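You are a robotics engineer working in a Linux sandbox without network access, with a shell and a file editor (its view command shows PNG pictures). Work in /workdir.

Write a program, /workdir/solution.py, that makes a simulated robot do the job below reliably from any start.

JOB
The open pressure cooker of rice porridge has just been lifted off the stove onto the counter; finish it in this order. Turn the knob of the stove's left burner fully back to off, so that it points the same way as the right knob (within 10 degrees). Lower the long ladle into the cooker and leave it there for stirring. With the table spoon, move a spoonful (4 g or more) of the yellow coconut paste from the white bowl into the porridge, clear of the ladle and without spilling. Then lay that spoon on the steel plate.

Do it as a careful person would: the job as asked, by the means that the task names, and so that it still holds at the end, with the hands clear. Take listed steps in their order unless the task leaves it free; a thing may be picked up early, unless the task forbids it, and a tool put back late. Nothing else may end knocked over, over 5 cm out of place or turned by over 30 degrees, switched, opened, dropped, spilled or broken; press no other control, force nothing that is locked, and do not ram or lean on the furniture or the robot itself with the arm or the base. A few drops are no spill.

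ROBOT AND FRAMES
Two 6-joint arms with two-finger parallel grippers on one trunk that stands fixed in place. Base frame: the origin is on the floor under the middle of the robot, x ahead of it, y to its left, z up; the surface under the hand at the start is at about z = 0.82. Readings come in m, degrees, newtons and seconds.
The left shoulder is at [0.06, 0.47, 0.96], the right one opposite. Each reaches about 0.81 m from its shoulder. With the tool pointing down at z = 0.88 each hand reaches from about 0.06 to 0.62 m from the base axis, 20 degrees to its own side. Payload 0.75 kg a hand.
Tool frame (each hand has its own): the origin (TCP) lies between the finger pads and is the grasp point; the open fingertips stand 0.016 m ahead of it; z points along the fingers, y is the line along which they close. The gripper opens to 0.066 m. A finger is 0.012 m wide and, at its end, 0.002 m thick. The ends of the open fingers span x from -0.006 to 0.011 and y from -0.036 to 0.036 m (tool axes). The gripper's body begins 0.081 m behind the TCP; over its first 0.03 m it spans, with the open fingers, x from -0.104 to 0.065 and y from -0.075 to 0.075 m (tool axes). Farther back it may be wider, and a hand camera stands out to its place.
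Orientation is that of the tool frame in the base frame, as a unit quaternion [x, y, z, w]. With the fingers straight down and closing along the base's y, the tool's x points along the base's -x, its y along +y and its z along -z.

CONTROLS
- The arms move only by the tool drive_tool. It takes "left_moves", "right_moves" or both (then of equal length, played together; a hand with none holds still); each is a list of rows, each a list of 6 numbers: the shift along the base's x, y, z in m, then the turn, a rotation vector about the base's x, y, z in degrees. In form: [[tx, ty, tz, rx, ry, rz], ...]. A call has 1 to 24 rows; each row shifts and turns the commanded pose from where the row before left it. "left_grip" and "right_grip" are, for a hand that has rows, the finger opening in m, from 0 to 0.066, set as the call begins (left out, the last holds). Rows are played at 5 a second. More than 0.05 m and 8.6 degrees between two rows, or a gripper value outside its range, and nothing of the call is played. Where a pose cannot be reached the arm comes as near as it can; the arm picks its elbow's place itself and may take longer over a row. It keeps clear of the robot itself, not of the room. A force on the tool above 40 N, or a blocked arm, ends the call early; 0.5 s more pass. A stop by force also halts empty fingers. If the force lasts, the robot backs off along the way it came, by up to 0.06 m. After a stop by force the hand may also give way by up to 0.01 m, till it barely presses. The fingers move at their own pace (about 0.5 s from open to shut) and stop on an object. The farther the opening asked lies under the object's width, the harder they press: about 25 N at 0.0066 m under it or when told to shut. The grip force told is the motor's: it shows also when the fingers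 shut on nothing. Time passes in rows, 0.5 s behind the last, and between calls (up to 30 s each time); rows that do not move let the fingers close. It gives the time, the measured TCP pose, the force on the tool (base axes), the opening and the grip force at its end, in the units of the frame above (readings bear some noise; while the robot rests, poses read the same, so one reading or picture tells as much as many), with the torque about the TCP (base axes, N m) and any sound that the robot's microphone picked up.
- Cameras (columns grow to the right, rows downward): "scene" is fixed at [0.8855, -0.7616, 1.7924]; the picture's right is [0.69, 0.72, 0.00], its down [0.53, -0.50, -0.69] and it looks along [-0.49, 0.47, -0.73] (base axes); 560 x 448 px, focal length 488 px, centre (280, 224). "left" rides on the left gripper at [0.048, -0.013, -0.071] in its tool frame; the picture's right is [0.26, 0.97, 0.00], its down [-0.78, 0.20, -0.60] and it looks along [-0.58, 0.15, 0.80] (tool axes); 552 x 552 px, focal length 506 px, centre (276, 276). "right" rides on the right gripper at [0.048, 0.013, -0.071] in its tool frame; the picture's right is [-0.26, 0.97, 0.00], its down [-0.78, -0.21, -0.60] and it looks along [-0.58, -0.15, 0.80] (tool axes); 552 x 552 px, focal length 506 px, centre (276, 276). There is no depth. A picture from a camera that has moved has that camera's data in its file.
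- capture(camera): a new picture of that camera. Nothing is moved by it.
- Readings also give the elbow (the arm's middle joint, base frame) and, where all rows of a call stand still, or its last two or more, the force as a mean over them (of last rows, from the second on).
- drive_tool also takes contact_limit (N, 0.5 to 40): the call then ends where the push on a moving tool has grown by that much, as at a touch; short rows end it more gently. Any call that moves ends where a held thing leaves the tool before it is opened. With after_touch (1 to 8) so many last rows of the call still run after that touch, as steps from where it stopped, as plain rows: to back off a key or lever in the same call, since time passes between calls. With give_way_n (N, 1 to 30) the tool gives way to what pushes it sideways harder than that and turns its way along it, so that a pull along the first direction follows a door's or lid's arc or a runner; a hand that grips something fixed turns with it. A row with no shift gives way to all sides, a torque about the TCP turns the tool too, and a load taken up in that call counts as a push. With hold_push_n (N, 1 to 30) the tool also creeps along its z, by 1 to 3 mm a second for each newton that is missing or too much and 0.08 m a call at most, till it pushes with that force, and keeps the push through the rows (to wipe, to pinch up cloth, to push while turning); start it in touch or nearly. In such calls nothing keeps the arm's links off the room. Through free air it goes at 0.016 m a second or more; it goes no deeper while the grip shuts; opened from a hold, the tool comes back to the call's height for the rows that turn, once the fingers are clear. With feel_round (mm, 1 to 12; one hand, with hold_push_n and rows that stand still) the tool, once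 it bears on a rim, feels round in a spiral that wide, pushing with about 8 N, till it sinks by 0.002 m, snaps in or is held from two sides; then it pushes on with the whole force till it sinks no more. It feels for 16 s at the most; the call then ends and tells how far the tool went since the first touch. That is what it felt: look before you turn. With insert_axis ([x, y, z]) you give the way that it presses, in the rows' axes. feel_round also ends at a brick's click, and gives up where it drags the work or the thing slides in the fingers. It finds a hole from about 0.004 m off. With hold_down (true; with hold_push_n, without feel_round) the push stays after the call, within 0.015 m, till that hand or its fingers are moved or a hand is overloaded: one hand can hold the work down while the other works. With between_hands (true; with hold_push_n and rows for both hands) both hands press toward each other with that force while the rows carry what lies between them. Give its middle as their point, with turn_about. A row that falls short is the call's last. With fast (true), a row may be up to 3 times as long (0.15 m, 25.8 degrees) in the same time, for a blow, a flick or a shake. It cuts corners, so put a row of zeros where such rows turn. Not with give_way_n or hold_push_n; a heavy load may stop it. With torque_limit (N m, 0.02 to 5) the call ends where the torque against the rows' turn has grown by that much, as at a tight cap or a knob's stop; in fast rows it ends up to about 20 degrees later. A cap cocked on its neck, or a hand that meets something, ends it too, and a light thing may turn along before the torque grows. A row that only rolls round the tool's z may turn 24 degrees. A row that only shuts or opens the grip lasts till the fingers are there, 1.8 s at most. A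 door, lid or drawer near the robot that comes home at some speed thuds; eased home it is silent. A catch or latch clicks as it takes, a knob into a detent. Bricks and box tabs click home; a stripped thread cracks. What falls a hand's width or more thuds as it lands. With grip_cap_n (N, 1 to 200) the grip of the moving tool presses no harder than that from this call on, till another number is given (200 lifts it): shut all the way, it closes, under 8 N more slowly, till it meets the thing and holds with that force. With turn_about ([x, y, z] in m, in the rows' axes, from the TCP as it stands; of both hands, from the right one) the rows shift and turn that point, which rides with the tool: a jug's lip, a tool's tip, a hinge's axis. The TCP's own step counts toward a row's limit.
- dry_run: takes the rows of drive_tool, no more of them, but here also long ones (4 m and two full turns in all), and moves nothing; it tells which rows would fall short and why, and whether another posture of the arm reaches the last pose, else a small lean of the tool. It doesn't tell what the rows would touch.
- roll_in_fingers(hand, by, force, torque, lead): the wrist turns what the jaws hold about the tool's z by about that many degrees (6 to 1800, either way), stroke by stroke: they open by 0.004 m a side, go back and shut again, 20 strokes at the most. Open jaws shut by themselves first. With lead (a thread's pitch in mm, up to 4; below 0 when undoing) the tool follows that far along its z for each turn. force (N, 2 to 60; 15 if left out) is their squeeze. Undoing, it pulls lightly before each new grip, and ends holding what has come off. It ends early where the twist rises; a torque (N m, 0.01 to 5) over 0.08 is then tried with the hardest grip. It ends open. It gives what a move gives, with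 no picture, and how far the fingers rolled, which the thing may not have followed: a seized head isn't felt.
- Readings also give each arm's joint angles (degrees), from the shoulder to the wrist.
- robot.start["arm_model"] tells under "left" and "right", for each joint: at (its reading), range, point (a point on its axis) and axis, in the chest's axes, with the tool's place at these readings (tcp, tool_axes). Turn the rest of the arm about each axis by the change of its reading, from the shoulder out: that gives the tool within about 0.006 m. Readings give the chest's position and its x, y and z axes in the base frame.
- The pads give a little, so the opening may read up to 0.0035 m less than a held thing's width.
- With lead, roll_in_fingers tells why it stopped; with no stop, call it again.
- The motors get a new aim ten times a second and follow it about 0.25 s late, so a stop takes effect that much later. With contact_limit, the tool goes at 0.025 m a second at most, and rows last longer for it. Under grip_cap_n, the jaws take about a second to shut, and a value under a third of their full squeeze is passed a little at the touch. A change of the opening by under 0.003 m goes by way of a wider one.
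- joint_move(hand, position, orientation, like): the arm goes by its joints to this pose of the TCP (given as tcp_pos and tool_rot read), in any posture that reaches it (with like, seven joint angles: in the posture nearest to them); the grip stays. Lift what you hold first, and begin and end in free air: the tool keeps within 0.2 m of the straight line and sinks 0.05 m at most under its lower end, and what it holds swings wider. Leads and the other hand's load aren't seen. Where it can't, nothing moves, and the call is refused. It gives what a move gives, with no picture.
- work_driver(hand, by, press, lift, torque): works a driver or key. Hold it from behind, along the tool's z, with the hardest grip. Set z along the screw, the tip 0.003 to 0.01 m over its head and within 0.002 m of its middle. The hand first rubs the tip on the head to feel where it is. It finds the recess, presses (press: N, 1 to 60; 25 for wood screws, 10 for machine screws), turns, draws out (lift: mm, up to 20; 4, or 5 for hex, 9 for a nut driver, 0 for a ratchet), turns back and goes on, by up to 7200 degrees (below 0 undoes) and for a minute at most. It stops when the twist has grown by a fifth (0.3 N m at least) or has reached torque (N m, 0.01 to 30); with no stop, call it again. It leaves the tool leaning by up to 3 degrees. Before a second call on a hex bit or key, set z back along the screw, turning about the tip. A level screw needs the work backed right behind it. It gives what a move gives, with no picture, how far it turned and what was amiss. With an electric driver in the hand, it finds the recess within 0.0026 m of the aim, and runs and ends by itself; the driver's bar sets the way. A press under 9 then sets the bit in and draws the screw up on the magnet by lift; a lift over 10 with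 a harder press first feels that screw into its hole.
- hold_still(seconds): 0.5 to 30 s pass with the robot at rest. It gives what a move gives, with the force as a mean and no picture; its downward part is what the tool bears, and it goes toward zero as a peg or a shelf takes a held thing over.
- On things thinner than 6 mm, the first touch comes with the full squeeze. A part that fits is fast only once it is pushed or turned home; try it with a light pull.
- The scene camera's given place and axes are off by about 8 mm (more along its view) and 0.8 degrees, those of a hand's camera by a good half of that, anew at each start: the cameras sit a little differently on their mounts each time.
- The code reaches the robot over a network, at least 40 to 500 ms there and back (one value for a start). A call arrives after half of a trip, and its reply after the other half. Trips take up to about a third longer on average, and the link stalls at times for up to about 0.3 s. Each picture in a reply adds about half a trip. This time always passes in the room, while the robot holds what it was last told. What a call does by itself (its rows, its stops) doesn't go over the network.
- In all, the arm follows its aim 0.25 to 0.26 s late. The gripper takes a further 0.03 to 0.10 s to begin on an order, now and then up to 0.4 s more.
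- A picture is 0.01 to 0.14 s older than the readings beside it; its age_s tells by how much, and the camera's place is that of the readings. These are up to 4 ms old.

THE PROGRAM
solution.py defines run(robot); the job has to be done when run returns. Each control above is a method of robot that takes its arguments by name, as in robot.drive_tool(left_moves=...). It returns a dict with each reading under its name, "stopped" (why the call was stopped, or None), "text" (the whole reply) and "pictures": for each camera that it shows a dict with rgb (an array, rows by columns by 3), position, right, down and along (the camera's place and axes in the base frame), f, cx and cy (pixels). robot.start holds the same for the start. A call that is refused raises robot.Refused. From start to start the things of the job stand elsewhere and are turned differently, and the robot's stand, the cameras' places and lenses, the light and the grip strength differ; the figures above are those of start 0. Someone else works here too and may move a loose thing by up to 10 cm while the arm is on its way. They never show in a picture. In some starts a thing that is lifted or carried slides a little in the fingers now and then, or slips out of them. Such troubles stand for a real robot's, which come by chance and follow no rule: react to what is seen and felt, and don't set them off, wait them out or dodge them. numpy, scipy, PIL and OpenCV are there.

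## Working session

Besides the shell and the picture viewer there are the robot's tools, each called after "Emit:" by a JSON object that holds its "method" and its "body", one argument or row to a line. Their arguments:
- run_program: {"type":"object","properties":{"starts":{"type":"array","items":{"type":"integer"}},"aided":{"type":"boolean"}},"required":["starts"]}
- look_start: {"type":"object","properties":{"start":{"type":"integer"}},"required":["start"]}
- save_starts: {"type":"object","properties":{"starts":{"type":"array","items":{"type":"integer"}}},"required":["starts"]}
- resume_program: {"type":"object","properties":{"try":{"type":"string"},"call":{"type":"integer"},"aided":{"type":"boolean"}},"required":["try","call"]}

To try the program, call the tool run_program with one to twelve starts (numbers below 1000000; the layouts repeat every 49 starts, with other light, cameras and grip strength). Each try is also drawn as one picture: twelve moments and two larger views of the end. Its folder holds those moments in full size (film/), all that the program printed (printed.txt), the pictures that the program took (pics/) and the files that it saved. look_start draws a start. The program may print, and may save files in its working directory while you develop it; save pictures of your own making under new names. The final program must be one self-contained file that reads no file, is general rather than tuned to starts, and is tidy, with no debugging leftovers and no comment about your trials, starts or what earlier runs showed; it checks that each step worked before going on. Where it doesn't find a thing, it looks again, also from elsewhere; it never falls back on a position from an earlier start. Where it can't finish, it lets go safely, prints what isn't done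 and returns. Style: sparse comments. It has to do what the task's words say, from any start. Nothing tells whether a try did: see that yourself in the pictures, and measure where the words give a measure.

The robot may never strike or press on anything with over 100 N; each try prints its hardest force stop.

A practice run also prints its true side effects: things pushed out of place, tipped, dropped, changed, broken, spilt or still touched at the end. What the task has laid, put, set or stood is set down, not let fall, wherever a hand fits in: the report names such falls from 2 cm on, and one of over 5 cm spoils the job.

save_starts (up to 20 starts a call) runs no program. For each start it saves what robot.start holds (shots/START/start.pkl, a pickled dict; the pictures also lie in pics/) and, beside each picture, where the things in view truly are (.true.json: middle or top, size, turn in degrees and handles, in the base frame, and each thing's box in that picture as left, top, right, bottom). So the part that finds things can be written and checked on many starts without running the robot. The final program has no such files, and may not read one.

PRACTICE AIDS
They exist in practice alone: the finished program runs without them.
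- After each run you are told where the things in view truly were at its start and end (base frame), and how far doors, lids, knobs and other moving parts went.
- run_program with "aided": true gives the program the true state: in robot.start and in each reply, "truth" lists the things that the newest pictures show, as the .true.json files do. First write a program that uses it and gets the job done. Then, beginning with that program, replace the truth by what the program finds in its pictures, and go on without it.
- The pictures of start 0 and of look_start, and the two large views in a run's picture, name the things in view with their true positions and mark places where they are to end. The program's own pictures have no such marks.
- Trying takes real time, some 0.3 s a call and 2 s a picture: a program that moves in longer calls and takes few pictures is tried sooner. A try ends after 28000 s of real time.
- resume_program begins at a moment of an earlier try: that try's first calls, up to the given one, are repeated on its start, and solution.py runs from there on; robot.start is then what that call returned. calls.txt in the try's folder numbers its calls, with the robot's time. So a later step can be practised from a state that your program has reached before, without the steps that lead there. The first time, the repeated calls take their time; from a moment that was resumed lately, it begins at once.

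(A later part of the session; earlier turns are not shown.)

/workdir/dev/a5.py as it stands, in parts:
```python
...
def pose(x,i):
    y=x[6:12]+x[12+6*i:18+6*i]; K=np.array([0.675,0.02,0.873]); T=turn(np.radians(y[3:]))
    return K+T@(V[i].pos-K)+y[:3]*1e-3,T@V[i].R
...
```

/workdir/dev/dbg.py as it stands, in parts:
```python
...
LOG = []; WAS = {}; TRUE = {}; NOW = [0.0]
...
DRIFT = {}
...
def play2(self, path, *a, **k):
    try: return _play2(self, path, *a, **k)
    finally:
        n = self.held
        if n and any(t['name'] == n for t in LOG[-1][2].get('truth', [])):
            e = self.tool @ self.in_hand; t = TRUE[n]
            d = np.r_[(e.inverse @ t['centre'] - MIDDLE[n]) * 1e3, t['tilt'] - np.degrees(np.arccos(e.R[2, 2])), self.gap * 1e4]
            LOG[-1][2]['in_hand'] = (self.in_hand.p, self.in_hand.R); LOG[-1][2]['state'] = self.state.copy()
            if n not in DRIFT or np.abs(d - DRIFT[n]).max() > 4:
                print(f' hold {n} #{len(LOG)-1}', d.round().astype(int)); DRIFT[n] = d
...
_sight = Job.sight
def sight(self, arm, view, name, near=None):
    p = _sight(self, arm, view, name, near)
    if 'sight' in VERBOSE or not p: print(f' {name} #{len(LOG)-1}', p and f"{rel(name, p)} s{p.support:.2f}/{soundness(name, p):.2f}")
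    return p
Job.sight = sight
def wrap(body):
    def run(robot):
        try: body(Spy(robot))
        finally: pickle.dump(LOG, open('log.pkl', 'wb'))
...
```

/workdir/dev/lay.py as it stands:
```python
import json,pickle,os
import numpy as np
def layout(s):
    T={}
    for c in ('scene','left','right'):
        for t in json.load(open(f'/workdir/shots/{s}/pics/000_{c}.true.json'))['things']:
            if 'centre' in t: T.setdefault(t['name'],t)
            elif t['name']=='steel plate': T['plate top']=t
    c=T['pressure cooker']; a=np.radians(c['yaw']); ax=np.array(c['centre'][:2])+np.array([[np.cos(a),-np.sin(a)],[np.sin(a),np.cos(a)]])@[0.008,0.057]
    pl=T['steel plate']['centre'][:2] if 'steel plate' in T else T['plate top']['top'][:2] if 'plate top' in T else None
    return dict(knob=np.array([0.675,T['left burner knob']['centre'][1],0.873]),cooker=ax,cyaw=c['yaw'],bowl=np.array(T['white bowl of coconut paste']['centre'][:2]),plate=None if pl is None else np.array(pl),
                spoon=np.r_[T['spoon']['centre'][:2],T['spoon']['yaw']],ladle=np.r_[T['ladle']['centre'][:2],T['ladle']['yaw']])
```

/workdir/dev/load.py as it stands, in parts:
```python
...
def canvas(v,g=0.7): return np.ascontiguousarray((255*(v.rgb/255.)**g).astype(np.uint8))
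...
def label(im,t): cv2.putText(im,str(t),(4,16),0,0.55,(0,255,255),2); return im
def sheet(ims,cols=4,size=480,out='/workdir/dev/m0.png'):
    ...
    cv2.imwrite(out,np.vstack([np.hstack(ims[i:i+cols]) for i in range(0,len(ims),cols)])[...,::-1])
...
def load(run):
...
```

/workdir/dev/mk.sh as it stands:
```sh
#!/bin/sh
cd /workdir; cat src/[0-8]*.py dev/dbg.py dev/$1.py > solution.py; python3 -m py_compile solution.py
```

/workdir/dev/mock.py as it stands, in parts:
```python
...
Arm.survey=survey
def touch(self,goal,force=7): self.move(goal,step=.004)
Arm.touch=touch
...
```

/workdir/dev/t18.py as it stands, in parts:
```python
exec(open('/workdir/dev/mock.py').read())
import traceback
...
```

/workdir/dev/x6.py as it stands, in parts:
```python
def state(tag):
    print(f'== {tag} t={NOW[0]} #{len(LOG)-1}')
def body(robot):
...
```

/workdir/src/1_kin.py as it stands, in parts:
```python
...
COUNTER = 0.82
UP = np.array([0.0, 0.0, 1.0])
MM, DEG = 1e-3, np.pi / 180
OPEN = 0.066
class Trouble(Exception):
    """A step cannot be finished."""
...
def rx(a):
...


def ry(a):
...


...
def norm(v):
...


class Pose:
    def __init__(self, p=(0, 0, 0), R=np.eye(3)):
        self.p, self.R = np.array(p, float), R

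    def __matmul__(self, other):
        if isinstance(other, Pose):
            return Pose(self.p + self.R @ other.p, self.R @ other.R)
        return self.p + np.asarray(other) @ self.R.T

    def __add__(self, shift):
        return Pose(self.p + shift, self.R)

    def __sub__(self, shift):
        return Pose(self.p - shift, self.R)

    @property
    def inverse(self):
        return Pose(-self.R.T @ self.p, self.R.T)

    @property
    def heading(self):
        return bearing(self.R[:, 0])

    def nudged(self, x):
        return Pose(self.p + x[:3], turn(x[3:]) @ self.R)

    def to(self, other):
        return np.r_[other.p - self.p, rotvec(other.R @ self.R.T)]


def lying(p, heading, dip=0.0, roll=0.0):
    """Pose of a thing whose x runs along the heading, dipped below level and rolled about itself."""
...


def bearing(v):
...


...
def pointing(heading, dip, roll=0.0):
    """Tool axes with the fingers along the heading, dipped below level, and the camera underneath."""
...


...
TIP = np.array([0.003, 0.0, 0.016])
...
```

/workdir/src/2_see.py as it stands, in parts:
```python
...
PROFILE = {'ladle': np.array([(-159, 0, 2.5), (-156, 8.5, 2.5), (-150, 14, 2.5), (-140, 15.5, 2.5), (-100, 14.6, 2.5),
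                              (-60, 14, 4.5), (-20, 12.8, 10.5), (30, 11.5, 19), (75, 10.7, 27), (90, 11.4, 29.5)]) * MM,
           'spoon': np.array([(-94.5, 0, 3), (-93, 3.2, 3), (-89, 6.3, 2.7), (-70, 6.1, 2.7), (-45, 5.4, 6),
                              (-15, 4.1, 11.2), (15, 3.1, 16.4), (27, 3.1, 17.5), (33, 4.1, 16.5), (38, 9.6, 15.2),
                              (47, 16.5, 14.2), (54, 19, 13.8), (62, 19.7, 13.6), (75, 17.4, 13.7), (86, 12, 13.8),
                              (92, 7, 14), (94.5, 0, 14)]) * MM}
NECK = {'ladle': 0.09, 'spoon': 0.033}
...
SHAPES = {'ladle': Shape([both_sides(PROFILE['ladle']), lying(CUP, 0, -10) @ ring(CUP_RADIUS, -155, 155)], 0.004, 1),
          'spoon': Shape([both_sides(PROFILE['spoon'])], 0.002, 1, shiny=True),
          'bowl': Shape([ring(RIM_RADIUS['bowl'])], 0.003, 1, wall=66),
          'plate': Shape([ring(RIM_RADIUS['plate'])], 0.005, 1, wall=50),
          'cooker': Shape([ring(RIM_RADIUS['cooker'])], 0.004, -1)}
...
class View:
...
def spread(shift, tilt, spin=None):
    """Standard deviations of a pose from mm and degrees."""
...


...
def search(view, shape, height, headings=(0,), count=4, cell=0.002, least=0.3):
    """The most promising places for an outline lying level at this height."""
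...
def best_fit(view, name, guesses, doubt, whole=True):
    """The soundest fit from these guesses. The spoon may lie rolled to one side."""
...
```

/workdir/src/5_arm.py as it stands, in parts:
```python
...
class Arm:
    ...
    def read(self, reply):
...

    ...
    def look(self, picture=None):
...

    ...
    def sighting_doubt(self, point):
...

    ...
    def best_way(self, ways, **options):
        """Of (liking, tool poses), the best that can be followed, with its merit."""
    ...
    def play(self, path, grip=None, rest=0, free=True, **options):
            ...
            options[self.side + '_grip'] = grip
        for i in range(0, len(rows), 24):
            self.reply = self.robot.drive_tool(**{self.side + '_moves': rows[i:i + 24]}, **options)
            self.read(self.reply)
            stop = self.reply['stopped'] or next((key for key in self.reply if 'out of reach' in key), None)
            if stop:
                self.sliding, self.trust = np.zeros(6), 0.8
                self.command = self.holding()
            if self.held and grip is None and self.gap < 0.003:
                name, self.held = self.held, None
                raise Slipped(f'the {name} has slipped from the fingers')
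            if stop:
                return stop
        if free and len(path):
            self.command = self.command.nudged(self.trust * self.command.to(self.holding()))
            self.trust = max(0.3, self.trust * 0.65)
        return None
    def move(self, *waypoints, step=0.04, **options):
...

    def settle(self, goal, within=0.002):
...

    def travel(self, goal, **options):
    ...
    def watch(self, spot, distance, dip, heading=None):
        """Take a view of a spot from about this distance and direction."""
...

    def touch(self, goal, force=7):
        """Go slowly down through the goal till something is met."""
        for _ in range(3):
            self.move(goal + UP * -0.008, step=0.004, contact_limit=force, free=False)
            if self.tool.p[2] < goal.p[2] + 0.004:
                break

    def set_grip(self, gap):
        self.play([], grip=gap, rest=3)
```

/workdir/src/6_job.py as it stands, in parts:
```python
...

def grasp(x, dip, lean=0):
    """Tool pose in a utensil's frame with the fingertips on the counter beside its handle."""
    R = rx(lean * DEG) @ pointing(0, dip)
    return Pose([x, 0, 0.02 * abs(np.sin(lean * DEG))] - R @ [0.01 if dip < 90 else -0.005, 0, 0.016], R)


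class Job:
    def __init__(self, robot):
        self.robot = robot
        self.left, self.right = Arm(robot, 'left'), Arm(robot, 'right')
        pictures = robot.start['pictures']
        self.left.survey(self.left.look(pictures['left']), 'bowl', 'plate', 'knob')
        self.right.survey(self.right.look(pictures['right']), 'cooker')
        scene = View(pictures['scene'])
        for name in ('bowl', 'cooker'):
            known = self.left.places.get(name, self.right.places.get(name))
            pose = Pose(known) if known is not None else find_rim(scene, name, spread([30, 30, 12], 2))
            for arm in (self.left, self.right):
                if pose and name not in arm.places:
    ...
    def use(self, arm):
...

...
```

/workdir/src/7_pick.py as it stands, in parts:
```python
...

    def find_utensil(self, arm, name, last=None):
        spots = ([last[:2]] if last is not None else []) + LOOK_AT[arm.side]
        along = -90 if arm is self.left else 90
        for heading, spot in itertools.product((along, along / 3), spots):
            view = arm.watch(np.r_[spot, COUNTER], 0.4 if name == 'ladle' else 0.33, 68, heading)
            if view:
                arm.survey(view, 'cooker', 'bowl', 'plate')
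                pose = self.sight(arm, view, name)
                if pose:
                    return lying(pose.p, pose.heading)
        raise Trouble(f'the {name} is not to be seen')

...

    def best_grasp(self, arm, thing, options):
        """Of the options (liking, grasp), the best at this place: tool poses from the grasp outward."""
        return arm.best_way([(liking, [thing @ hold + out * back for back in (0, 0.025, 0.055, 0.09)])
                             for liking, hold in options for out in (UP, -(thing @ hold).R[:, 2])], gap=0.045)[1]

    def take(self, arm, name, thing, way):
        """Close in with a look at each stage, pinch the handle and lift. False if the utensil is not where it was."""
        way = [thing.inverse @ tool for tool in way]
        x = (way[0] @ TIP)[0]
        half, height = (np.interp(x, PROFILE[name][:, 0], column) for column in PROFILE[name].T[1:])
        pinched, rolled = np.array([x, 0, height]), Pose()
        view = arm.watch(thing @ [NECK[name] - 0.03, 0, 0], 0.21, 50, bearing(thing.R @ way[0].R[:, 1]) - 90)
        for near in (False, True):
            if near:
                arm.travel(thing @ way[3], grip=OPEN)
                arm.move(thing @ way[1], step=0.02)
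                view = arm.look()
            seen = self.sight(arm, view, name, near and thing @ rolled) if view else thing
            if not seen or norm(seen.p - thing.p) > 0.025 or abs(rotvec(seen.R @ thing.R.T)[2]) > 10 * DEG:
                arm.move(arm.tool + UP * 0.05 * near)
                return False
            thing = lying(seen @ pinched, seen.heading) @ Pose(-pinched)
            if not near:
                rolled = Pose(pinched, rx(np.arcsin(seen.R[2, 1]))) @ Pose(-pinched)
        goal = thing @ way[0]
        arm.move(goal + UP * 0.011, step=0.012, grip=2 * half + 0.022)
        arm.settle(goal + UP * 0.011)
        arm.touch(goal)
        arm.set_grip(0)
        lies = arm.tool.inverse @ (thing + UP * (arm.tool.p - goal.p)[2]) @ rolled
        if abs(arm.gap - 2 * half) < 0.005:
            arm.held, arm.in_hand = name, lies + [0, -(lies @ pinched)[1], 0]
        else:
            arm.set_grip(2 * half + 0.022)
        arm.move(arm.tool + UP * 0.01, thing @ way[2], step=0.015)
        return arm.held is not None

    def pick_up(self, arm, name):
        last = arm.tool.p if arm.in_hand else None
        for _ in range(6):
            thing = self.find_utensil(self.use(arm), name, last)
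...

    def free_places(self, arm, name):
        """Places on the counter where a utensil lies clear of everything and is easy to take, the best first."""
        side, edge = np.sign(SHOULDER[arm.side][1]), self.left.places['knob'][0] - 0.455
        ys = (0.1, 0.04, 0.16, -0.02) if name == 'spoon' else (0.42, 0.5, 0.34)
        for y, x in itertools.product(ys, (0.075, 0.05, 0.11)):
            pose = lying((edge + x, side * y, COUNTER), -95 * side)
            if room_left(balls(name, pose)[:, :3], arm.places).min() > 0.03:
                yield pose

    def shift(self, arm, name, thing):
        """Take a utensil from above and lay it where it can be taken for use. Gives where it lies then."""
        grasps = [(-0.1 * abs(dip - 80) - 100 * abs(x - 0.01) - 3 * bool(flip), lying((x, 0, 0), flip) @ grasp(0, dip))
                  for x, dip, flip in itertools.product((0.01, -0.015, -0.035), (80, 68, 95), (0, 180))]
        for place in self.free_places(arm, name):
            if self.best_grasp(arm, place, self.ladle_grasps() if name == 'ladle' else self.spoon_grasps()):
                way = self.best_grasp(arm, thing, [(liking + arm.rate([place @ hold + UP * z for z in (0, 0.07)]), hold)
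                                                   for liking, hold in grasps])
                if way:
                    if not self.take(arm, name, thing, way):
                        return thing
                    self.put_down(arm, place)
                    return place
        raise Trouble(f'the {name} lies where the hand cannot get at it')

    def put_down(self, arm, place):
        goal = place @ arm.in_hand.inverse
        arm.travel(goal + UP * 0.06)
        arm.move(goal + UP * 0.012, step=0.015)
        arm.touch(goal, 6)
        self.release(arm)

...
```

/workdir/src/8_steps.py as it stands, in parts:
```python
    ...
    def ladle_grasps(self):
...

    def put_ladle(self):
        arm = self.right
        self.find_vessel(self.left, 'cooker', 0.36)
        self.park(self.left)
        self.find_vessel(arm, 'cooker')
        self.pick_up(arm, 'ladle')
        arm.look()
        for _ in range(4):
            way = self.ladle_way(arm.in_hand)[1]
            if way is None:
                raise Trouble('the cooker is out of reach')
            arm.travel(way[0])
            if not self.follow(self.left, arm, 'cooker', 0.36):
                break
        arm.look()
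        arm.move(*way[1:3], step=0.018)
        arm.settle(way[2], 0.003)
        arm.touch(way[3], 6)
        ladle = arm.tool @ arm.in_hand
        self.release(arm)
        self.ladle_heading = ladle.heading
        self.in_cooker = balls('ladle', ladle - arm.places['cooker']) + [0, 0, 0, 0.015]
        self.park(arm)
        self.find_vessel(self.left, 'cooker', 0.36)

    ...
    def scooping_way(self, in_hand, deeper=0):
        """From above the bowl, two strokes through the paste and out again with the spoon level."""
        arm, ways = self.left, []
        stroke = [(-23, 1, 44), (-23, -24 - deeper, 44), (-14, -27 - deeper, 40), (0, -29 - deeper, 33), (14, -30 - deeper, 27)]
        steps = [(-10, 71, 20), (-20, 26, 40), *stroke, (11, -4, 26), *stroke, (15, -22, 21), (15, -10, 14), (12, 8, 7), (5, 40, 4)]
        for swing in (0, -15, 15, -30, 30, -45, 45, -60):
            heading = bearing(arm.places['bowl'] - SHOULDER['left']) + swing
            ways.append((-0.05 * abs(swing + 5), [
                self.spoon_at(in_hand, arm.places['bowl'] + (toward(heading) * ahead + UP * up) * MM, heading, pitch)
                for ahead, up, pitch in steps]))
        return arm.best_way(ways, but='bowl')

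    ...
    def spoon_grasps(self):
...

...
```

```bash
cd /workdir; python3 - <<'E'
p='src/5_arm.py'; s=open(p).read()
old=s[s.index("    def touch(self"):s.index("    def set_grip(")]
new='''    def touch(self, goal, beyond=0.007):
        """Go slowly down to the goal and a little farther, which the soft joints take up as a light push."""
        self.move(goal - UP * beyond, step=0.005, free=False)

'''
s=s.replace(old,new)
s=s.replace("self.gap < 0.003:","self.gap < 0.0008:")
open(p,'w').write(s)

p='src/7_pick.py'; s=open(p).read()
old=s[s.index("    def sight(self"):s.index("    def find_utensil(")]
new='''    def sight(self, arm, view, name, near=None):
        doubt = arm.sighting_doubt(view.pose @ [0, 0, 0.25]) + np.diag(spread(0, 0, 6) ** 2)
        if near:
            shifts = np.array(list(itertools.product([0], (0, -4, 4, -8, 8), (0, -4, 4)))) * MM
            return best_fit(view, name, [near @ Pose(shift) for shift in shifts], doubt, whole=False)
        return best_fit(view, name, search(view, SHAPES[name], COUNTER, range(0, 360, 3), 5, least=0.6), doubt)

'''
s=s.replace(old,new)
s=s.replace("""                if pose:
                    return lying(pose.p, pose.heading)
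""","""                if pose:
                    return resting(name, pose)
""")
old=s[s.index("    def best_grasp("):s.index("    def free_places(")]
new='''    def best_grasp(self, arm, thing, options):
        """Of the options (liking, grasp), the best at this place: tool poses from the grasp outward."""
        tools = [(liking, standing(thing @ hold, thing.p[2])) for liking, hold in options]
        return arm.best_way([(liking, [tool + out * back for back in (0, 0.025, 0.055, 0.09)])
                             for liking, tool in tools for out in (UP, -tool.R[:, 2])], gap=0.045)[1]

    def take(self, arm, name, thing, way):
        """Close in with a look at each stage, pinch the handle and lift. Gives where it lies if that has changed."""
        way = [thing.inverse @ tool for tool in way]
        x = (way[0] @ TIP)[0]
        half, height = (np.interp(x, PROFILE[name][:, 0], column) for column in PROFILE[name].T[1:])
        pinched = np.array([x, 0, height])
        view = arm.watch(thing @ [NECK[name] - 0.03, 0, 0], 0.21, 50, bearing(thing.R @ way[0].R[:, 1]) - 90)
        for near in (False, True):
            if near:
                arm.travel(thing @ way[3], grip=OPEN)
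                arm.move(thing @ way[1], step=0.02)
                view = arm.look()
            seen = self.sight(arm, view, name, near and thing) if view else thing
            rests = seen and (lying(seen.p, seen.heading, 0, thing.roll) if near else resting(name, seen))
            if not seen or norm(seen.p - thing.p) > 0.025 or norm(rests.to(thing)[3:]) > 10 * DEG:
                arm.move(arm.tool + UP * 0.05 * near)
                return None if near else rests
            thing = Pose(seen @ pinched, rests.R) @ Pose(-pinched)
        goal = thing @ way[0]
        arm.move(goal + UP * 0.011, step=0.012, grip=2 * half + 0.018)
        arm.settle(goal + UP * 0.011)
        arm.touch(goal)
        arm.set_grip(0)
        lies = arm.tool.inverse @ (thing + UP * (arm.tool.p - standing(goal, thing.p[2], 2 * half).p)[2])
        if abs(arm.gap - 2 * half) < 0.005:
            arm.held, arm.in_hand = name, lies + [0, -(lies @ pinched)[1], 0]
        else:
            arm.set_grip(2 * half + 0.022)
        arm.move(arm.tool + UP * 0.01, thing @ way[2], step=0.015)
        return None

    def pick_up(self, arm, name):
        last, thing = arm.tool.p if arm.in_hand else None, None
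        for _ in range(9):
            thing = thing or self.find_utensil(self.use(arm), name, last)
            way = self.best_grasp(arm, thing, self.ladle_grasps() if name == 'ladle' else self.spoon_grasps())
            last, thing = thing.p, self.take(arm, name, thing, way) if way else self.shift(arm, name, thing)
            if arm.held:
                return
        raise Trouble(f'the {name} cannot be picked up')

'''
s=s.replace(old,new)
s=s.replace("""                    if not self.take(arm, name, thing, way):
                        return thing
                    self.put_down(arm, place)
                    return place
""","""                    seen = self.take(arm, name, thing, way)
                    if not arm.held:
                        return seen
                    self.put_down(arm, place)
                    return place
""")
s=s.replace("arm.touch(goal, 6)","arm.touch(goal, 0.003)")
open(p,'w').write(s)

p='src/6_job.py'; s=open(p).read()
old=s[s.index("def grasp("):s.index("class Job")]
new='''def grasp(x, dip, lean=0):
    """Tool pose in a utensil's frame with the fingertips on the counter beside its handle."""
    R = rx(lean * DEG) @ pointing(0, dip)
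    return Pose([x, 0, 0] - R @ [0.01 if dip < 90 else -0.005, 0, 0.016], R)


def standing(tool, level, gap=0.028):
    """The tool pose raised or lowered so that its lower fingertip is at this level."""
    tips = tool @ [(x, y * (gap / 2 + 0.002), 0.016) for x in (0.01, -0.005) for y in (-1, 1)]
    return tool + UP * (level - tips[:, 2].min())


def resting(name, pose):
    """A sighted pose as a utensil can lie: level, or the spoon rolled onto one side of its bowl."""
    return lying(pose.p, pose.heading, 0, 15 * np.sign(pose.roll) * (name == 'spoon' and abs(pose.roll) > 7))


'''
s=s.replace(old,new); open(p,'w').write(s)
p='src/1_kin.py'; s=open(p).read()
s=s.replace('''    def nudged(self, x):''','''    @property
    def roll(self):
        return np.arctan2(self.R[2, 1], self.R[2, 2]) / DEG

    def nudged(self, x):''');open(p,'w').write(s)
p='src/8_steps.py'; s=open(p).read()
s=s.replace("arm.touch(way[3], 6)","arm.touch(way[3], 0.003)")
s=s.replace("(14, -30 - deeper, 27)]","(10, -30 - deeper, 28)]").replace("(11, -4, 26), *stroke, (15, -22, 21), (15, -10, 14), (12, 8, 7)","(8, -4, 26), *stroke, (11, -22, 21), (12, -10, 14), (10, 8, 7)")
open(p,'w').write(s)
p='dev/mock.py'; s=open(p).read()
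s=s.replace("def touch(self,goal,force=7)","def touch(self,goal,beyond=7)");open(p,'w').write(s)
p='dev/dbg.py'; s=open(p).read()
s=s.replace("t['tilt'] - np.degrees(np.arccos(e.R[2, 2]))","t['tilt'] - np.degrees(np.arccos((e.R @ ry(-10 * DEG * (n == 'ladle')))[2, 2]))").replace("np.abs(d - DRIFT[n]).max() > 4","np.abs(d - DRIFT[n]).max() > 5.5");open(p,'w').write(s)
p='dev/x6.py'; s=open(p).read()
s=s.replace("    print(f'== {tag} t={NOW[0]} #{len(LOG)-1}')","    print(f'= {tag} #{len(LOG)-1}')");open(p,'w').write(s)
E
cd dev; python3 t18.py 5 2 8 13; ./mk.sh x6
```

```text
5 ok 111 ['rel ladle', 'rel spoon'] 0.9
2 ok 131 ['rel ladle', 'rel spoon', 'rel spoon'] 1.5
8 ok 137 ['rel ladle', 'rel spoon', 'rel spoon'] 1.5
   unreachable row
13 ok 143 ['rel ladle', 'rel spoon', 'rel spoon'] 1.5
```

Emit:
{"method": "run_program", "body": {
  "starts": [5,10,11,12,14,15,16,18],
  "aided": true
}}

```text
start 5: the program ran to its end; ended at 140 s after 95 calls; force stops 2, the hardest at 40 N; side effects: none; picture: runs/030_start5/film.png
truly, at the start (base frame, m): left burner knob middle [0.666, 0.02, 0.873], turned to 90.0 degrees (shut 0.0, open 180.0); ladle middle [0.298, -0.397, 0.825], turned -89.0 degrees; pressure cooker middle [0.432, -0.177, 0.89], turned 0.0 degrees; spoon middle [0.269, 0.115, 0.829], turned -86.0 degrees; white bowl of coconut paste middle [0.47, 0.13, 0.85], turned -90.0 degrees; steel plate top [0.357, 0.365, 0.821], turned 96.0 degrees; steel plate middle [0.357, 0.365, 0.83], turned 96.0 degrees
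truly, at the end (base frame, m): left burner knob middle [0.666, 0.02, 0.873], turned to -0.0 degrees (shut 0.0, open 180.0); ladle middle [0.401, -0.161, 0.928], turned -131.0 degrees; pressure cooker middle [0.432, -0.177, 0.89], turned 0.0 degrees; spoon middle [0.355, 0.366, 0.837], turned -70.0 degrees; white bowl of coconut paste middle [0.47, 0.13, 0.85], turned -90.0 degrees; steel plate top [0.357, 0.365, 0.821], turned 96.0 degrees; steel plate middle [0.357, 0.365, 0.83], turned 96.0 degrees; steel bowl middle [0.585, 0.51, 0.845], turned -90.0 degrees
truly, parts that move: left burner knob turns from 0 (shut) to 180 (open) degrees: 90 at the start, -0 to 90 on the way, -0 at the end; lighter button slides from 0 (shut) to 14 (open) mm: -0 at the start, -0 to -0 on the way, -0 at the end; right burner knob turns from 0 (shut) to 180 (open) degrees: 0 at the start, 0 to 0 on the way, 0 at the end
   !! t=10.5 call 5 ['heard: click']
= knob #8
   !! t=33.0 call 23 ['stopped in row 1 (right hand): the force on the tool passed its limit at 40 N (the reading']
   !! t=49.9 call 34 ['stopped in row 4 (right hand): the force on the tool passed its limit at 40 N (the reading']
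 hold ladle #36 [ -4   1  -2   0 239]
 hold ladle #38 [ -2  -6  -3   1 239]
= put_ladle #49
 hold spoon #64 [ 2  2  0  0 95]
= add_paste #84
= lay_spoon #93

start 10: the program ran to its end; ended at 138 s after 81 calls; force stops 2, the hardest at 43 N; side effects: none; picture: runs/030_start10/film.png
truly, at the start (base frame, m): left burner knob middle [0.666, 0.02, 0.873], turned to 90.0 degrees (shut 0.0, open 180.0); ladle middle [0.298, -0.397, 0.825], turned -89.0 degrees; pressure cooker middle [0.432, -0.177, 0.89], turned 0.0 degrees; spoon middle [0.289, 0.009, 0.829], turned -92.0 degrees; white bowl of coconut paste middle [0.498, 0.147, 0.85], turned 75.0 degrees; steel plate top [0.327, 0.392, 0.821], turned 31.0 degrees; steel plate middle [0.327, 0.392, 0.83], turned 31.0 degrees
truly, at the end (base frame, m): left burner knob middle [0.666, 0.02, 0.873], turned to -0.0 degrees (shut 0.0, open 180.0); ladle middle [0.405, -0.164, 0.928], turned -129.0 degrees; pressure cooker middle [0.432, -0.177, 0.89], turned 0.0 degrees; spoon middle [0.287, 0.008, 0.829], turned -91.0 degrees; white bowl of coconut paste middle [0.498, 0.147, 0.85], turned 75.0 degrees; steel plate top [0.327, 0.392, 0.821], turned 31.0 degrees; steel plate middle [0.327, 0.392, 0.83], turned 31.0 degrees; steel bowl middle [0.585, 0.51, 0.845], turned -90.0 degrees
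truly, parts that move: left burner knob turns from 0 (shut) to 180 (open) degrees: 90 at the start, -0 to 90 on the way, -0 at the end; lighter button slides from 0 (shut) to 14 (open) mm: -0 at the start, -0 to -0 on the way, -0 at the end; right burner knob turns from 0 (shut) to 180 (open) degrees: 0 at the start, 0 to 0 on the way, 0 at the end
   !! t=11.2 call 5 ['heard: click']
= knob #8
   !! t=36.3 call 22 ['stopped in row 4 (right hand): the force on the tool passed its limit at 43 N (the reading']
 hold ladle #24 [  1   3   0  -1 242]
= put_ladle #36
   !! t=79.8 call 50 ['stopped in row 1 (left hand): the force on the tool passed its limit at 40 N (the readings']
 hold spoon #51 [ 10  -3 -53  -1 118]
 hold spoon #53 [  99 -250 -114  -20  118]
 hold spoon #55 [ 100 -253  -31  -44  118]
 hold spoon #57 [  48 -252  -82   -4  118]
 hold spoon #58 [ 107 -254 -150  -20  118]
 hold spoon #64 [  -4  -44 -252  -10  118]
 hold spoon #67 [ -41 -153  121 -114  118]
 hold spoon #69 [ -44  -45 -186  -10  118]
= add_paste #70
 hold spoon #71 [ 361 -168  -92   -5  118]
 hold spoon #73 [ 359 -165  -41   -4  118]
 hold spoon #74 [ 354 -168    9   -4  118]
 hold spoon #75 [ 352 -166   21   -4  118]
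= lay_spoon #79

start 11: the program ran to its end; ended at 193 s after 111 calls; force stops 4, the hardest at 40 N; side effects: none; picture: runs/030_start11/film.png
truly, at the start (base frame, m): left burner knob middle [0.666, 0.02, 0.873], turned to 90.0 degrees (shut 0.0, open 180.0); ladle middle [0.298, -0.397, 0.825], turned -89.0 degrees; pressure cooker middle [0.432, -0.177, 0.89], turned 0.0 degrees; spoon middle [0.304, 0.157, 0.829], turned -79.0 degrees; white bowl of coconut paste middle [0.47, 0.13, 0.85], turned -90.0 degrees; steel plate top [0.369, 0.4, 0.821], turned -166.0 degrees
truly, at the end (base frame, m): left burner knob middle [0.666, 0.02, 0.873], turned to -0.0 degrees (shut 0.0, open 180.0); ladle middle [0.4, -0.16, 0.927], turned -133.0 degrees; pressure cooker middle [0.432, -0.177, 0.89], turned 0.0 degrees; spoon middle [0.305, 0.156, 0.829], turned -77.0 degrees; white bowl of coconut paste middle [0.47, 0.13, 0.85], turned -90.0 degrees; steel plate top [0.369, 0.4, 0.821], turned -166.0 degrees; steel plate middle [0.369, 0.4, 0.83], turned -166.0 degrees; steel bowl middle [0.585, 0.51, 0.845], turned -90.0 degrees
truly, parts that move: left burner knob turns from 0 (shut) to 180 (open) degrees: 90 at the start, -0 to 90 on the way, -0 at the end; lighter button slides from 0 (shut) to 14 (open) mm: -0 at the start, -0 to -0 on the way, -0 at the end; right burner knob turns from 0 (shut) to 180 (open) degrees: 0 at the start, 0 to 0 on the way, 0 at the end
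   !! t=11.3 call 5 ['heard: click']
= knob #8
   !! t=38.6 call 23 ['stopped in row 1 (right hand): the force on the tool passed its limit at 40 N (the reading']
 ladle #29 None
   !! t=66.6 call 39 ['stopped in row 4 (right hand): the force on the tool passed its limit at 40 N (the reading']
 hold ladle #41 [  0  -1  -4   0 241]
= put_ladle #53
   !! t=111.5 call 67 ['stopped in row 1 (left hand): the force on the tool passed its limit at 40 N (the readings']
   !! t=131.8 call 79 ['stopped in row 1 (left hand): the force on the tool passed its limit at 40 N (the readings']
 hold spoon #80 [  2  16 -49  -2 148]
 hold spoon #82 [   5 -104 -147  -20  148]
 hold spoon #84 [  31 -104  -99  -44  148]
 hold spoon #87 [ -50 -106  -91   -5  148]
 hold spoon #88 [  17 -103 -181  -20  148]
 hold spoon #94 [-123   63 -273  -10  148]
 hold spoon #97 [-165 -219   32 -114  148]
 hold spoon #99 [-164   62 -209  -10  148]
= add_paste #100
 hold spoon #101 [ 210 -131 -108   -5  148]
 hold spoon #103 [ 207 -129  -52   -5  148]
 hold spoon #104 [ 203 -128   -4   -4  148]
 hold spoon #105 [ 201 -130   10   -4  148]
= lay_spoon #109

start 12: the program ran to its end; ended at 145 s after 94 calls; force stops 2, the hardest at 47 N; side effects: none; picture: runs/030_start12/film.png
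truly, at the start (base frame, m): left burner knob middle [0.666, 0.02, 0.873], turned to 90.0 degrees (shut 0.0, open 180.0); ladle middle [0.253, -0.446, 0.825], turned -86.0 degrees; pressure cooker middle [0.432, -0.177, 0.89], turned 0.0 degrees; spoon middle [0.262, 0.055, 0.829], turned -97.0 degrees; white bowl of coconut paste middle [0.428, 0.104, 0.85], turned -78.0 degrees; steel plate top [0.336, 0.347, 0.821], turned -128.0 degrees; steel plate middle [0.336, 0.347, 0.83], turned -128.0 degrees
truly, at the end (base frame, m): left burner knob middle [0.666, 0.02, 0.873], turned to -0.0 degrees (shut 0.0, open 180.0); ladle middle [0.406, -0.167, 0.929], turned -129.0 degrees; pressure cooker middle [0.432, -0.177, 0.89], turned 0.0 degrees; spoon middle [0.334, 0.346, 0.834], turned -69.0 degrees; white bowl of coconut paste middle [0.429, 0.102, 0.85], turned -78.0 degrees; steel plate top [0.335, 0.348, 0.821], turned -128.0 degrees; steel plate middle [0.335, 0.348, 0.83], turned -128.0 degrees
truly, parts that move: left burner knob turns from 0 (shut) to 180 (open) degrees: 90 at the start, -0 to 90 on the way, -0 at the end; lighter button slides from 0 (shut) to 14 (open) mm: -0 at the start, -0 to -0 on the way, -0 at the end; right burner knob turns from 0 (shut) to 180 (open) degrees: 0 at the start, 0 to 0 on the way, 0 at the end
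   !! t=11.2 call 5 ['heard: click']
= knob #8
   !! t=34.7 call 23 ['stopped in row 4 (right hand): the force on the tool passed its limit at 47 N (the reading']
 hold ladle #25 [ -6   4  -1  -1 241]
 hold ladle #27 [ -7  -4  -5   2 241]
= put_ladle #37
   !! t=74.2 call 51 ['stopped in row 1 (left hand): the force on the tool passed its limit at 40 N (the readings']
 hold spoon #64 [-2  7  2  3 99]
 hold spoon #70 [ -3   8 -23  31  99]
 hold spoon #80 [ -2   2 -31   5  99]
 hold spoon #82 [ -2  13 -19  26  99]
= add_paste #83
 hold spoon #84 [ -7   7 -24  26  99]
 hold spoon #87 [-3  6 -7  6 99]
 hold spoon #88 [-3  5 -2  0 99]
= lay_spoon #92

start 14: the program ran to its end; ended at 210 s after 127 calls; force stops 4, the hardest at 47 N; side effects: none; picture: runs/030_start14/film.png
truly, at the start (base frame, m): left burner knob middle [0.666, 0.02, 0.873], turned to 90.0 degrees (shut 0.0, open 180.0); ladle middle [0.298, -0.397, 0.825], turned -89.0 degrees; pressure cooker middle [0.432, -0.177, 0.89], turned 0.0 degrees; spoon middle [0.242, 0.147, 0.829], turned 91.0 degrees; white bowl of coconut paste middle [0.487, 0.148, 0.85], turned -60.0 degrees; steel plate top [0.336, 0.398, 0.821], turned -118.0 degrees; steel plate middle [0.336, 0.398, 0.83], turned -118.0 degrees
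truly, at the end (base frame, m): left burner knob middle [0.666, 0.02, 0.873], turned to -0.0 degrees (shut 0.0, open 180.0); ladle middle [0.403, -0.162, 0.927], turned -130.0 degrees; pressure cooker middle [0.432, -0.177, 0.89], turned 0.0 degrees; spoon middle [0.336, 0.397, 0.837], turned -69.0 degrees; white bowl of coconut paste middle [0.493, 0.143, 0.85], turned -59.0 degrees; steel plate top [0.336, 0.398, 0.821], turned -118.0 degrees; steel plate middle [0.336, 0.398, 0.83], turned -118.0 degrees; steel bowl middle [0.585, 0.51, 0.845], turned -90.0 degrees
truly, parts that move: left burner knob turns from 0 (shut) to 180 (open) degrees: 90 at the start, -0 to 90 on the way, -0 at the end; lighter button slides from 0 (shut) to 14 (open) mm: -0 at the start, -0 to -0 on the way, -0 at the end; right burner knob turns from 0 (shut) to 180 (open) degrees: 0 at the start, 0 to 0 on the way, 0 at the end; right pot cupboard door turns from 0 (shut) to 108 (open) degrees: 0 at the start, 0 to 0 on the way, 0 at the end; left pot cupboard door turns from 0 (shut) to 108 (open) degrees: 0 at the start, 0 to 0 on the way, 0 at the end
   !! t=11.1 call 5 ['heard: click']
= knob #8
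   !! t=35.5 call 22 ['stopped in row 4 (right hand): the force on the tool passed its limit at 40 N (the reading']
 hold ladle #24 [-10  -1 -53  -2 255]
   !! t=39.7 call 26 ['stopped in row 1 (right hand): the held thing left the tool; the commanded pose is now the']
Trying again: the ladle has slipped from the fingers.
 ladle #33 None
   !! t=66.3 call 43 ['stopped in row 1 (right hand): the force on the tool passed its limit at 47 N (the reading']
   !! t=84.5 call 55 ['stopped in row 1 (right hand): the force on the tool passed its limit at 40 N (the reading']
   !! t=103.8 call 68 ['stopped in row 4 (right hand): the force on the tool passed its limit at 40 N (the reading']
 hold ladle #70 [ -1   1  -1  -1 229]
= put_ladle #82
 hold spoon #97 [ 8 -9  0  7 99]
 hold spoon #99 [  7  11  -5   9 100]
 MOVED white bowl of coconut paste #103 [ 6. -5.  0.]
 hold spoon #104 [  7  11   0   3 100]
 hold spoon #113 [  6  -2  -9   8 100]
 hold spoon #115 [  6  13  -1   4 100]
= add_paste #116
 hold spoon #117 [ -1   6  -2   5 100]
= lay_spoon #125

start 15: the program ran to its end; ended at 141 s after 93 calls; force stops 2, the hardest at 40 N; side effects: none; picture: runs/030_start15/film.png
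truly, at the start (base frame, m): left burner knob middle [0.666, 0.02, 0.873], turned to 90.0 degrees (shut 0.0, open 180.0); ladle middle [0.298, -0.397, 0.825], turned -89.0 degrees; pressure cooker middle [0.432, -0.177, 0.89], turned 0.0 degrees; spoon middle [0.323, 0.179, 0.829], turned -112.0 degrees; white bowl of coconut paste middle [0.47, 0.13, 0.85], turned -90.0 degrees; steel plate top [0.323, 0.416, 0.821], turned -83.0 degrees; steel plate middle [0.323, 0.416, 0.83], turned -83.0 degrees
truly, at the end (base frame, m): left burner knob middle [0.666, 0.02, 0.873], turned to -0.0 degrees (shut 0.0, open 180.0); ladle middle [0.402, -0.161, 0.927], turned -131.0 degrees; pressure cooker middle [0.432, -0.177, 0.89], turned 0.0 degrees; spoon middle [0.323, 0.417, 0.837], turned -68.0 degrees; white bowl of coconut paste middle [0.473, 0.127, 0.85], turned -90.0 degrees; steel plate top [0.323, 0.416, 0.821], turned -83.0 degrees; steel plate middle [0.323, 0.416, 0.83], turned -83.0 degrees; steel bowl middle [0.585, 0.51, 0.845], turned -90.0 degrees
truly, parts that move: left burner knob turns from 0 (shut) to 180 (open) degrees: 90 at the start, -0 to 90 on the way, -0 at the end; lighter button slides from 0 (shut) to 14 (open) mm: -0 at the start, -0 to -0 on the way, -0 at the end; right burner knob turns from 0 (shut) to 180 (open) degrees: 0 at the start, 0 to 0 on the way, 0 at the end
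   !! t=10.4 call 5 ['heard: click']
= knob #8
   !! t=32.9 call 22 ['stopped in row 4 (right hand): the force on the tool passed its limit at 40 N (the reading']
 hold ladle #24 [ -8   5  -3  -1 229]
 hold ladle #26 [ -5  -3  -2   0 232]
= put_ladle #36
   !! t=71.3 call 50 ['stopped in row 1 (left hand): the force on the tool passed its limit at 40 N (the readings']
 hold spoon #63 [-6  5  0  0 99]
 hold spoon #65 [ 2 11  1  0 99]
 hold spoon #69 [ -2  11 -22  30  99]
 hold spoon #79 [ -2  -4 -31   6  99]
 hold spoon #81 [ -1  12 -23  27  99]
= add_paste #82
 hold spoon #83 [ -7   7 -20  25  99]
 hold spoon #86 [-4  7 -5  7 99]
 hold spoon #87 [-4  7  1  3 99]
= lay_spoon #91

start 16: the program ran to its end; ended at 187 s after 94 calls; force stops 2, the hardest at 40 N; side effects: none; picture: runs/030_start16/film.png
truly, at the start (base frame, m): left burner knob middle [0.666, 0.07, 0.873], turned to 90.0 degrees (shut 0.0, open 180.0); ladle middle [0.298, -0.347, 0.825], turned -89.0 degrees; pressure cooker middle [0.432, -0.127, 0.89], turned 0.0 degrees; spoon middle [0.289, 0.187, 0.829], turned 33.0 degrees; white bowl of coconut paste middle [0.47, 0.18, 0.85], turned -90.0 degrees; steel plate top [0.381, 0.44, 0.821], turned 168.0 degrees
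truly, at the end (base frame, m): left burner knob middle [0.666, 0.07, 0.873], turned to -0.0 degrees (shut 0.0, open 180.0); ladle middle [0.399, -0.109, 0.927], turned -132.0 degrees; pressure cooker middle [0.432, -0.127, 0.89], turned 0.0 degrees; spoon middle [0.38, 0.436, 0.835], turned -70.0 degrees; white bowl of coconut paste middle [0.473, 0.177, 0.85], turned -89.0 degrees; steel plate top [0.381, 0.438, 0.821], turned 168.0 degrees; steel plate middle [0.381, 0.438, 0.83], turned 168.0 degrees; steel bowl middle [0.585, 0.56, 0.845], turned -90.0 degrees
truly, parts that move: left burner knob turns from 0 (shut) to 180 (open) degrees: 90 at the start, -0 to 90 on the way, -0 at the end; lighter button slides from 0 (shut) to 14 (open) mm: -0 at the start, -0 to -0 on the way, -0 at the end; right burner knob turns from 0 (shut) to 180 (open) degrees: 0 at the start, 0 to 0 on the way, 0 at the end; right pot cupboard door turns from 0 (shut) to 108 (open) degrees: 0 at the start, 0 to 0 on the way, 0 at the end; left pot cupboard door turns from 0 (shut) to 108 (open) degrees: 0 at the start, 0 to 0 on the way, 0 at the end
   !! t=12.7 call 5 ['heard: click']
= knob #8
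   !! t=43.6 call 23 ['stopped in row 1 (right hand): the force on the tool passed its limit at 40 N (the reading']
   !! t=65.6 call 35 ['stopped in row 1 (right hand): the force on the tool passed its limit at 40 N (the reading']
 hold ladle #36 [ -1   5  -2   0 241]
= put_ladle #48
 hold spoon #63 [ 3 -8  1  5 98]
 hold spoon #65 [ 9  1  2  1 98]
 hold spoon #82 [ 8  0 -4  8 98]
= add_paste #83
 hold spoon #88 [ 5  1  0  2 98]
= lay_spoon #92

start 18: the program ran to its end; ended at 302 s after 174 calls; force stops 0; side effects: ladle was dropped, not set down; ladle was let fall 14 cm into its place; picture: runs/030_start18/film.png
truly, at the start (base frame, m): left burner knob middle [0.666, 0.02, 0.873], turned to 90.0 degrees (shut 0.0, open 180.0); ladle middle [0.298, -0.397, 0.825], turned -89.0 degrees; pressure cooker middle [0.432, -0.177, 0.89], turned 0.0 degrees; spoon middle [0.257, 0.097, 0.829], turned -89.0 degrees; white bowl of coconut paste middle [0.47, 0.13, 0.85], turned -90.0 degrees; steel plate top [0.364, 0.369, 0.821], turned 27.0 degrees; steel plate middle [0.364, 0.369, 0.83], turned 27.0 degrees
truly, at the end (base frame, m): left burner knob middle [0.666, 0.02, 0.873], turned to -0.0 degrees (shut 0.0, open 180.0); ladle middle [0.296, -0.455, 0.837], turned -70.0 degrees; pressure cooker middle [0.432, -0.177, 0.89], turned 0.0 degrees; spoon middle [0.257, 0.097, 0.829], turned -89.0 degrees; white bowl of coconut paste middle [0.47, 0.13, 0.85], turned -90.0 degrees; steel plate top [0.364, 0.369, 0.821], turned 27.0 degrees; steel plate middle [0.364, 0.369, 0.83], turned 27.0 degrees; right burner knob middle [0.666, -0.291, 0.873], turned to 0.0 degrees (shut 0.0, open 180.0); milk pan middle [0.65, -0.69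, 0.869], turned -110.0 degrees; onion middle [0.43, -0.88, 0.859], turned -90.0 degrees
truly, parts that move: left burner knob turns from 0 (shut) to 180 (open) degrees: 90 at the start, -0 to 90 on the way, -0 at the end; lighter button slides from 0 (shut) to 14 (open) mm: -0 at the start, -0 to -0 on the way, -0 at the end; right burner knob turns from 0 (shut) to 180 (open) degrees: 0 at the start, 0 to 0 on the way, 0 at the end
   !! t=10.2 call 5 ['heard: click']
= knob #8
 hold ladle #24 [ -7   7  -4  -1 234]
   !! t=37.8 call 26 ['stopped in row 9 (right hand): the held thing left the tool; the commanded pose is now the']
Trying again: the ladle has slipped from the fingers.
 ladle #33 None
 ladle #35 None
 ladle #37 None
 ladle #39 None
 ladle #41 None
 ladle #43 None
 ladle #45 None
 ladle #49 None
 ladle #52 None
 ladle #54 None
 ladle #56 None
 ladle #58 None
 ladle #60 None
 ladle #62 None
 ladle #66 None
 ladle #69 None
 ladle #71 None
 ladle #73 None
 ladle #75 None
 ladle #79 None
 ladle #82 None
 ladle #84 None
 ladle #86 None
 ladle #88 None
 ladle #90 None
 ladle #92 None
 ladle #96 None
 ladle #99 None
 ladle #101 None
 ladle #103 None
 ladle #105 None
 ladle #109 None
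 ladle #112 None
 ladle #114 None
 ladle #116 None
 ladle #118 None
 ladle #120 None
 ladle #122 None
 ladle #126 None
 ladle #129 None
 ladle #131 None
 ladle #133 None
 ladle #135 None
 ladle #137 None
 ladle #139 None
 ladle #143 None
 ladle #146 None
 ladle #148 None
 ladle #150 None
 ladle #152 None
 ladle #156 None
 ladle #159 None
 ladle #161 None
 ladle #163 None
 ladle #165 None
 ladle #167 None
 ladle #169 None
 ladle #173 None
TROUBLE the ladle cannot be picked up ['persist', 'put_ladle', 'pick_up']
```

```bash
cd /workdir/dev; cat > t21.py <<'E'
exec(open('/workdir/dev/load.py').read())
# usage: t21.py run:i,j,k run:i ...  [cols size]
ims=[]; A=[a for a in sys.argv[1:] if ':' in a]; B=[int(a) for a in sys.argv[1:] if ':' not in a] or [4,400]
for a in A:
    run,idx=a.split(':'); L=load(run)
    for i in map(int,idx.split(',')):
        while L[i][0]!='capture': i+=1
        for side,pic in L[i][2]['pictures'].items(): ims.append(label(canvas(View(pic))[::-1,::-1].copy(),f"{run} {i} {side[0]}"))
sheet(ims,*B)
E
python3 t21.py 030_start18:25,29,31,33 030_start15:66,72,74,78 030_start12:67,73,75,79 ; python3 - <<'E'
exec(open('/workdir/dev/load.py').read())
for run,name,side,a,b in (('030_start18','ladle','right',22,29),('030_start15','spoon','left',61,72),('030_start12','spoon','left',62,72)):
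    L=load(run); print(run)
    for i in range(a,b):
        n,k,r=L[i]
        if n!='capture': print(i,r.get('t'),len(k.get(side+'_moves',[])),r.get(side+'_finger_gap'),r.get(side+'_gripper_force'),r.get(side+'_tcp_pos'),[(t['centre'],t['yaw'],t['tilt']) for t in r.get('truth',[]) if t['name']==name])
print([t for t in L[-1][2].get('truth',[]) if t['name']=='ladle'])
L=load('030_start18'); print([t for t in L[33][2].get('truth',[]) if t['name']=='ladle'], L[26][2].keys())
E
```

```text
030_start18
22 32.1 4 0.0433 3.7 [0.2981, -0.3804, 0.8395] [([0.298, -0.397, 0.825], -89.0, 10)]
23 34.0 3 0.0234 33.0 [0.298, -0.3805, 0.8395] [([0.299, -0.397, 0.825], -88.0, 9)]
24 35.4 4 0.0234 33.1 [0.3036, -0.3826, 0.9017] [([0.306, -0.397, 0.889], -88.0, 9)]
26 37.8 12 0.0 25.4 [0.3574, -0.3186, 1.0378] [([0.296, -0.455, 0.837], -70.0, 177)]
27 40.1 0 0.0 26.0 [0.3557, -0.3199, 1.0369] [([0.296, -0.455, 0.837], -70.0, 177)]
030_start15
61 86.6 4 0.0298 4.0 [0.3336, 0.2235, 0.8333] [([0.324, 0.178, 0.829], -111.0, 0)]
62 88.0 3 0.0099 22.4 [0.3337, 0.2227, 0.8332] [([0.324, 0.177, 0.829], -110.0, 0)]
63 89.5 4 0.0099 21.7 [0.3359, 0.2241, 0.8869] [([0.325, 0.178, 0.882], -110.0, 1)]
65 92.7 12 0.0099 22.2 [0.3834, 0.1985, 0.9957] [([0.415, 0.174, 0.969], -40.0, 20)]
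67 94.7 6 0.0099 21.9 [0.3975, 0.191, 0.9605] [([0.418, 0.174, 0.919], -39.0, 44)]
68 100.1 24 0.0102 22.2 [0.3971, 0.1921, 0.9426] [([0.414, 0.178, 0.897], -39.0, 50)]
69 105.0 21 0.0099 21.8 [0.3881, 0.1915, 0.9319] [([0.423, 0.172, 0.894], -38.0, 34)]
70 106.4 3 0.0099 21.8 [0.3867, 0.2, 1.0347] [([0.408, 0.183, 0.986], -38.0, 51)]
030_start12
62 90.4 4 0.0289 1.8 [0.2625, 0.1068, 0.8312] [([0.261, 0.054, 0.829], -95.0, 4)]
63 91.8 3 0.0099 20.1 [0.262, 0.1065, 0.8312] [([0.26, 0.054, 0.829], -95.0, 4)]
64 93.5 5 0.0099 20.1 [0.264, 0.1058, 0.8859] [([0.261, 0.056, 0.883], -95.0, 4)]
66 95.6 6 0.0099 19.9 [0.3685, 0.1982, 0.9895] [([0.39, 0.164, 0.966], -60.0, 20)]
68 97.7 6 0.0099 20.4 [0.3793, 0.188, 0.9581] [([0.393, 0.166, 0.92], -60.0, 44)]
69 103.2 24 0.0099 20.2 [0.3772, 0.1875, 0.9395] [([0.39, 0.169, 0.897], -59.0, 51)]
70 108.1 21 0.0099 19.8 [0.3722, 0.1945, 0.9278] [([0.394, 0.159, 0.893], -60.0, 35)]
71 109.3 3 0.0099 19.8 [0.3706, 0.2002, 1.0298] [([0.385, 0.179, 0.984], -59.0, 53)]
[{'name': 'ladle', 'centre': [0.406, -0.167, 0.929], 'size': [0.318, 0.068, 0.05], 'yaw': -129.0, 'tilt': 37, 'foot_top_z': [0.812, 1.045]}]
[{'name': 'ladle', 'centre': [0.296, -0.455, 0.837], 'size': [0.318, 0.068, 0.05], 'yaw': -70.0, 'tilt': 177, 'foot_top_z': [0.804, 0.87]}] dict_keys(['stopped', 't', 'left_tcp_pos', 'left_tool_rot', 'left_force', 'left_wrist_torque', 'left_finger_gap', 'left_gripper_force', 'left_joint angles', 'left_elbow', 'right_tcp_pos', 'right_tool_rot', 'right_force', 'right_wrist_torque', 'right_finger_gap', 'right_gripper_force', 'right_joint angles', 'right_elbow', "right joints allow a turn about the tool's z of", 'chest position', 'chest axes', 'stopped in row 9 (right hand)', 'truth', 'pictures'])
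```

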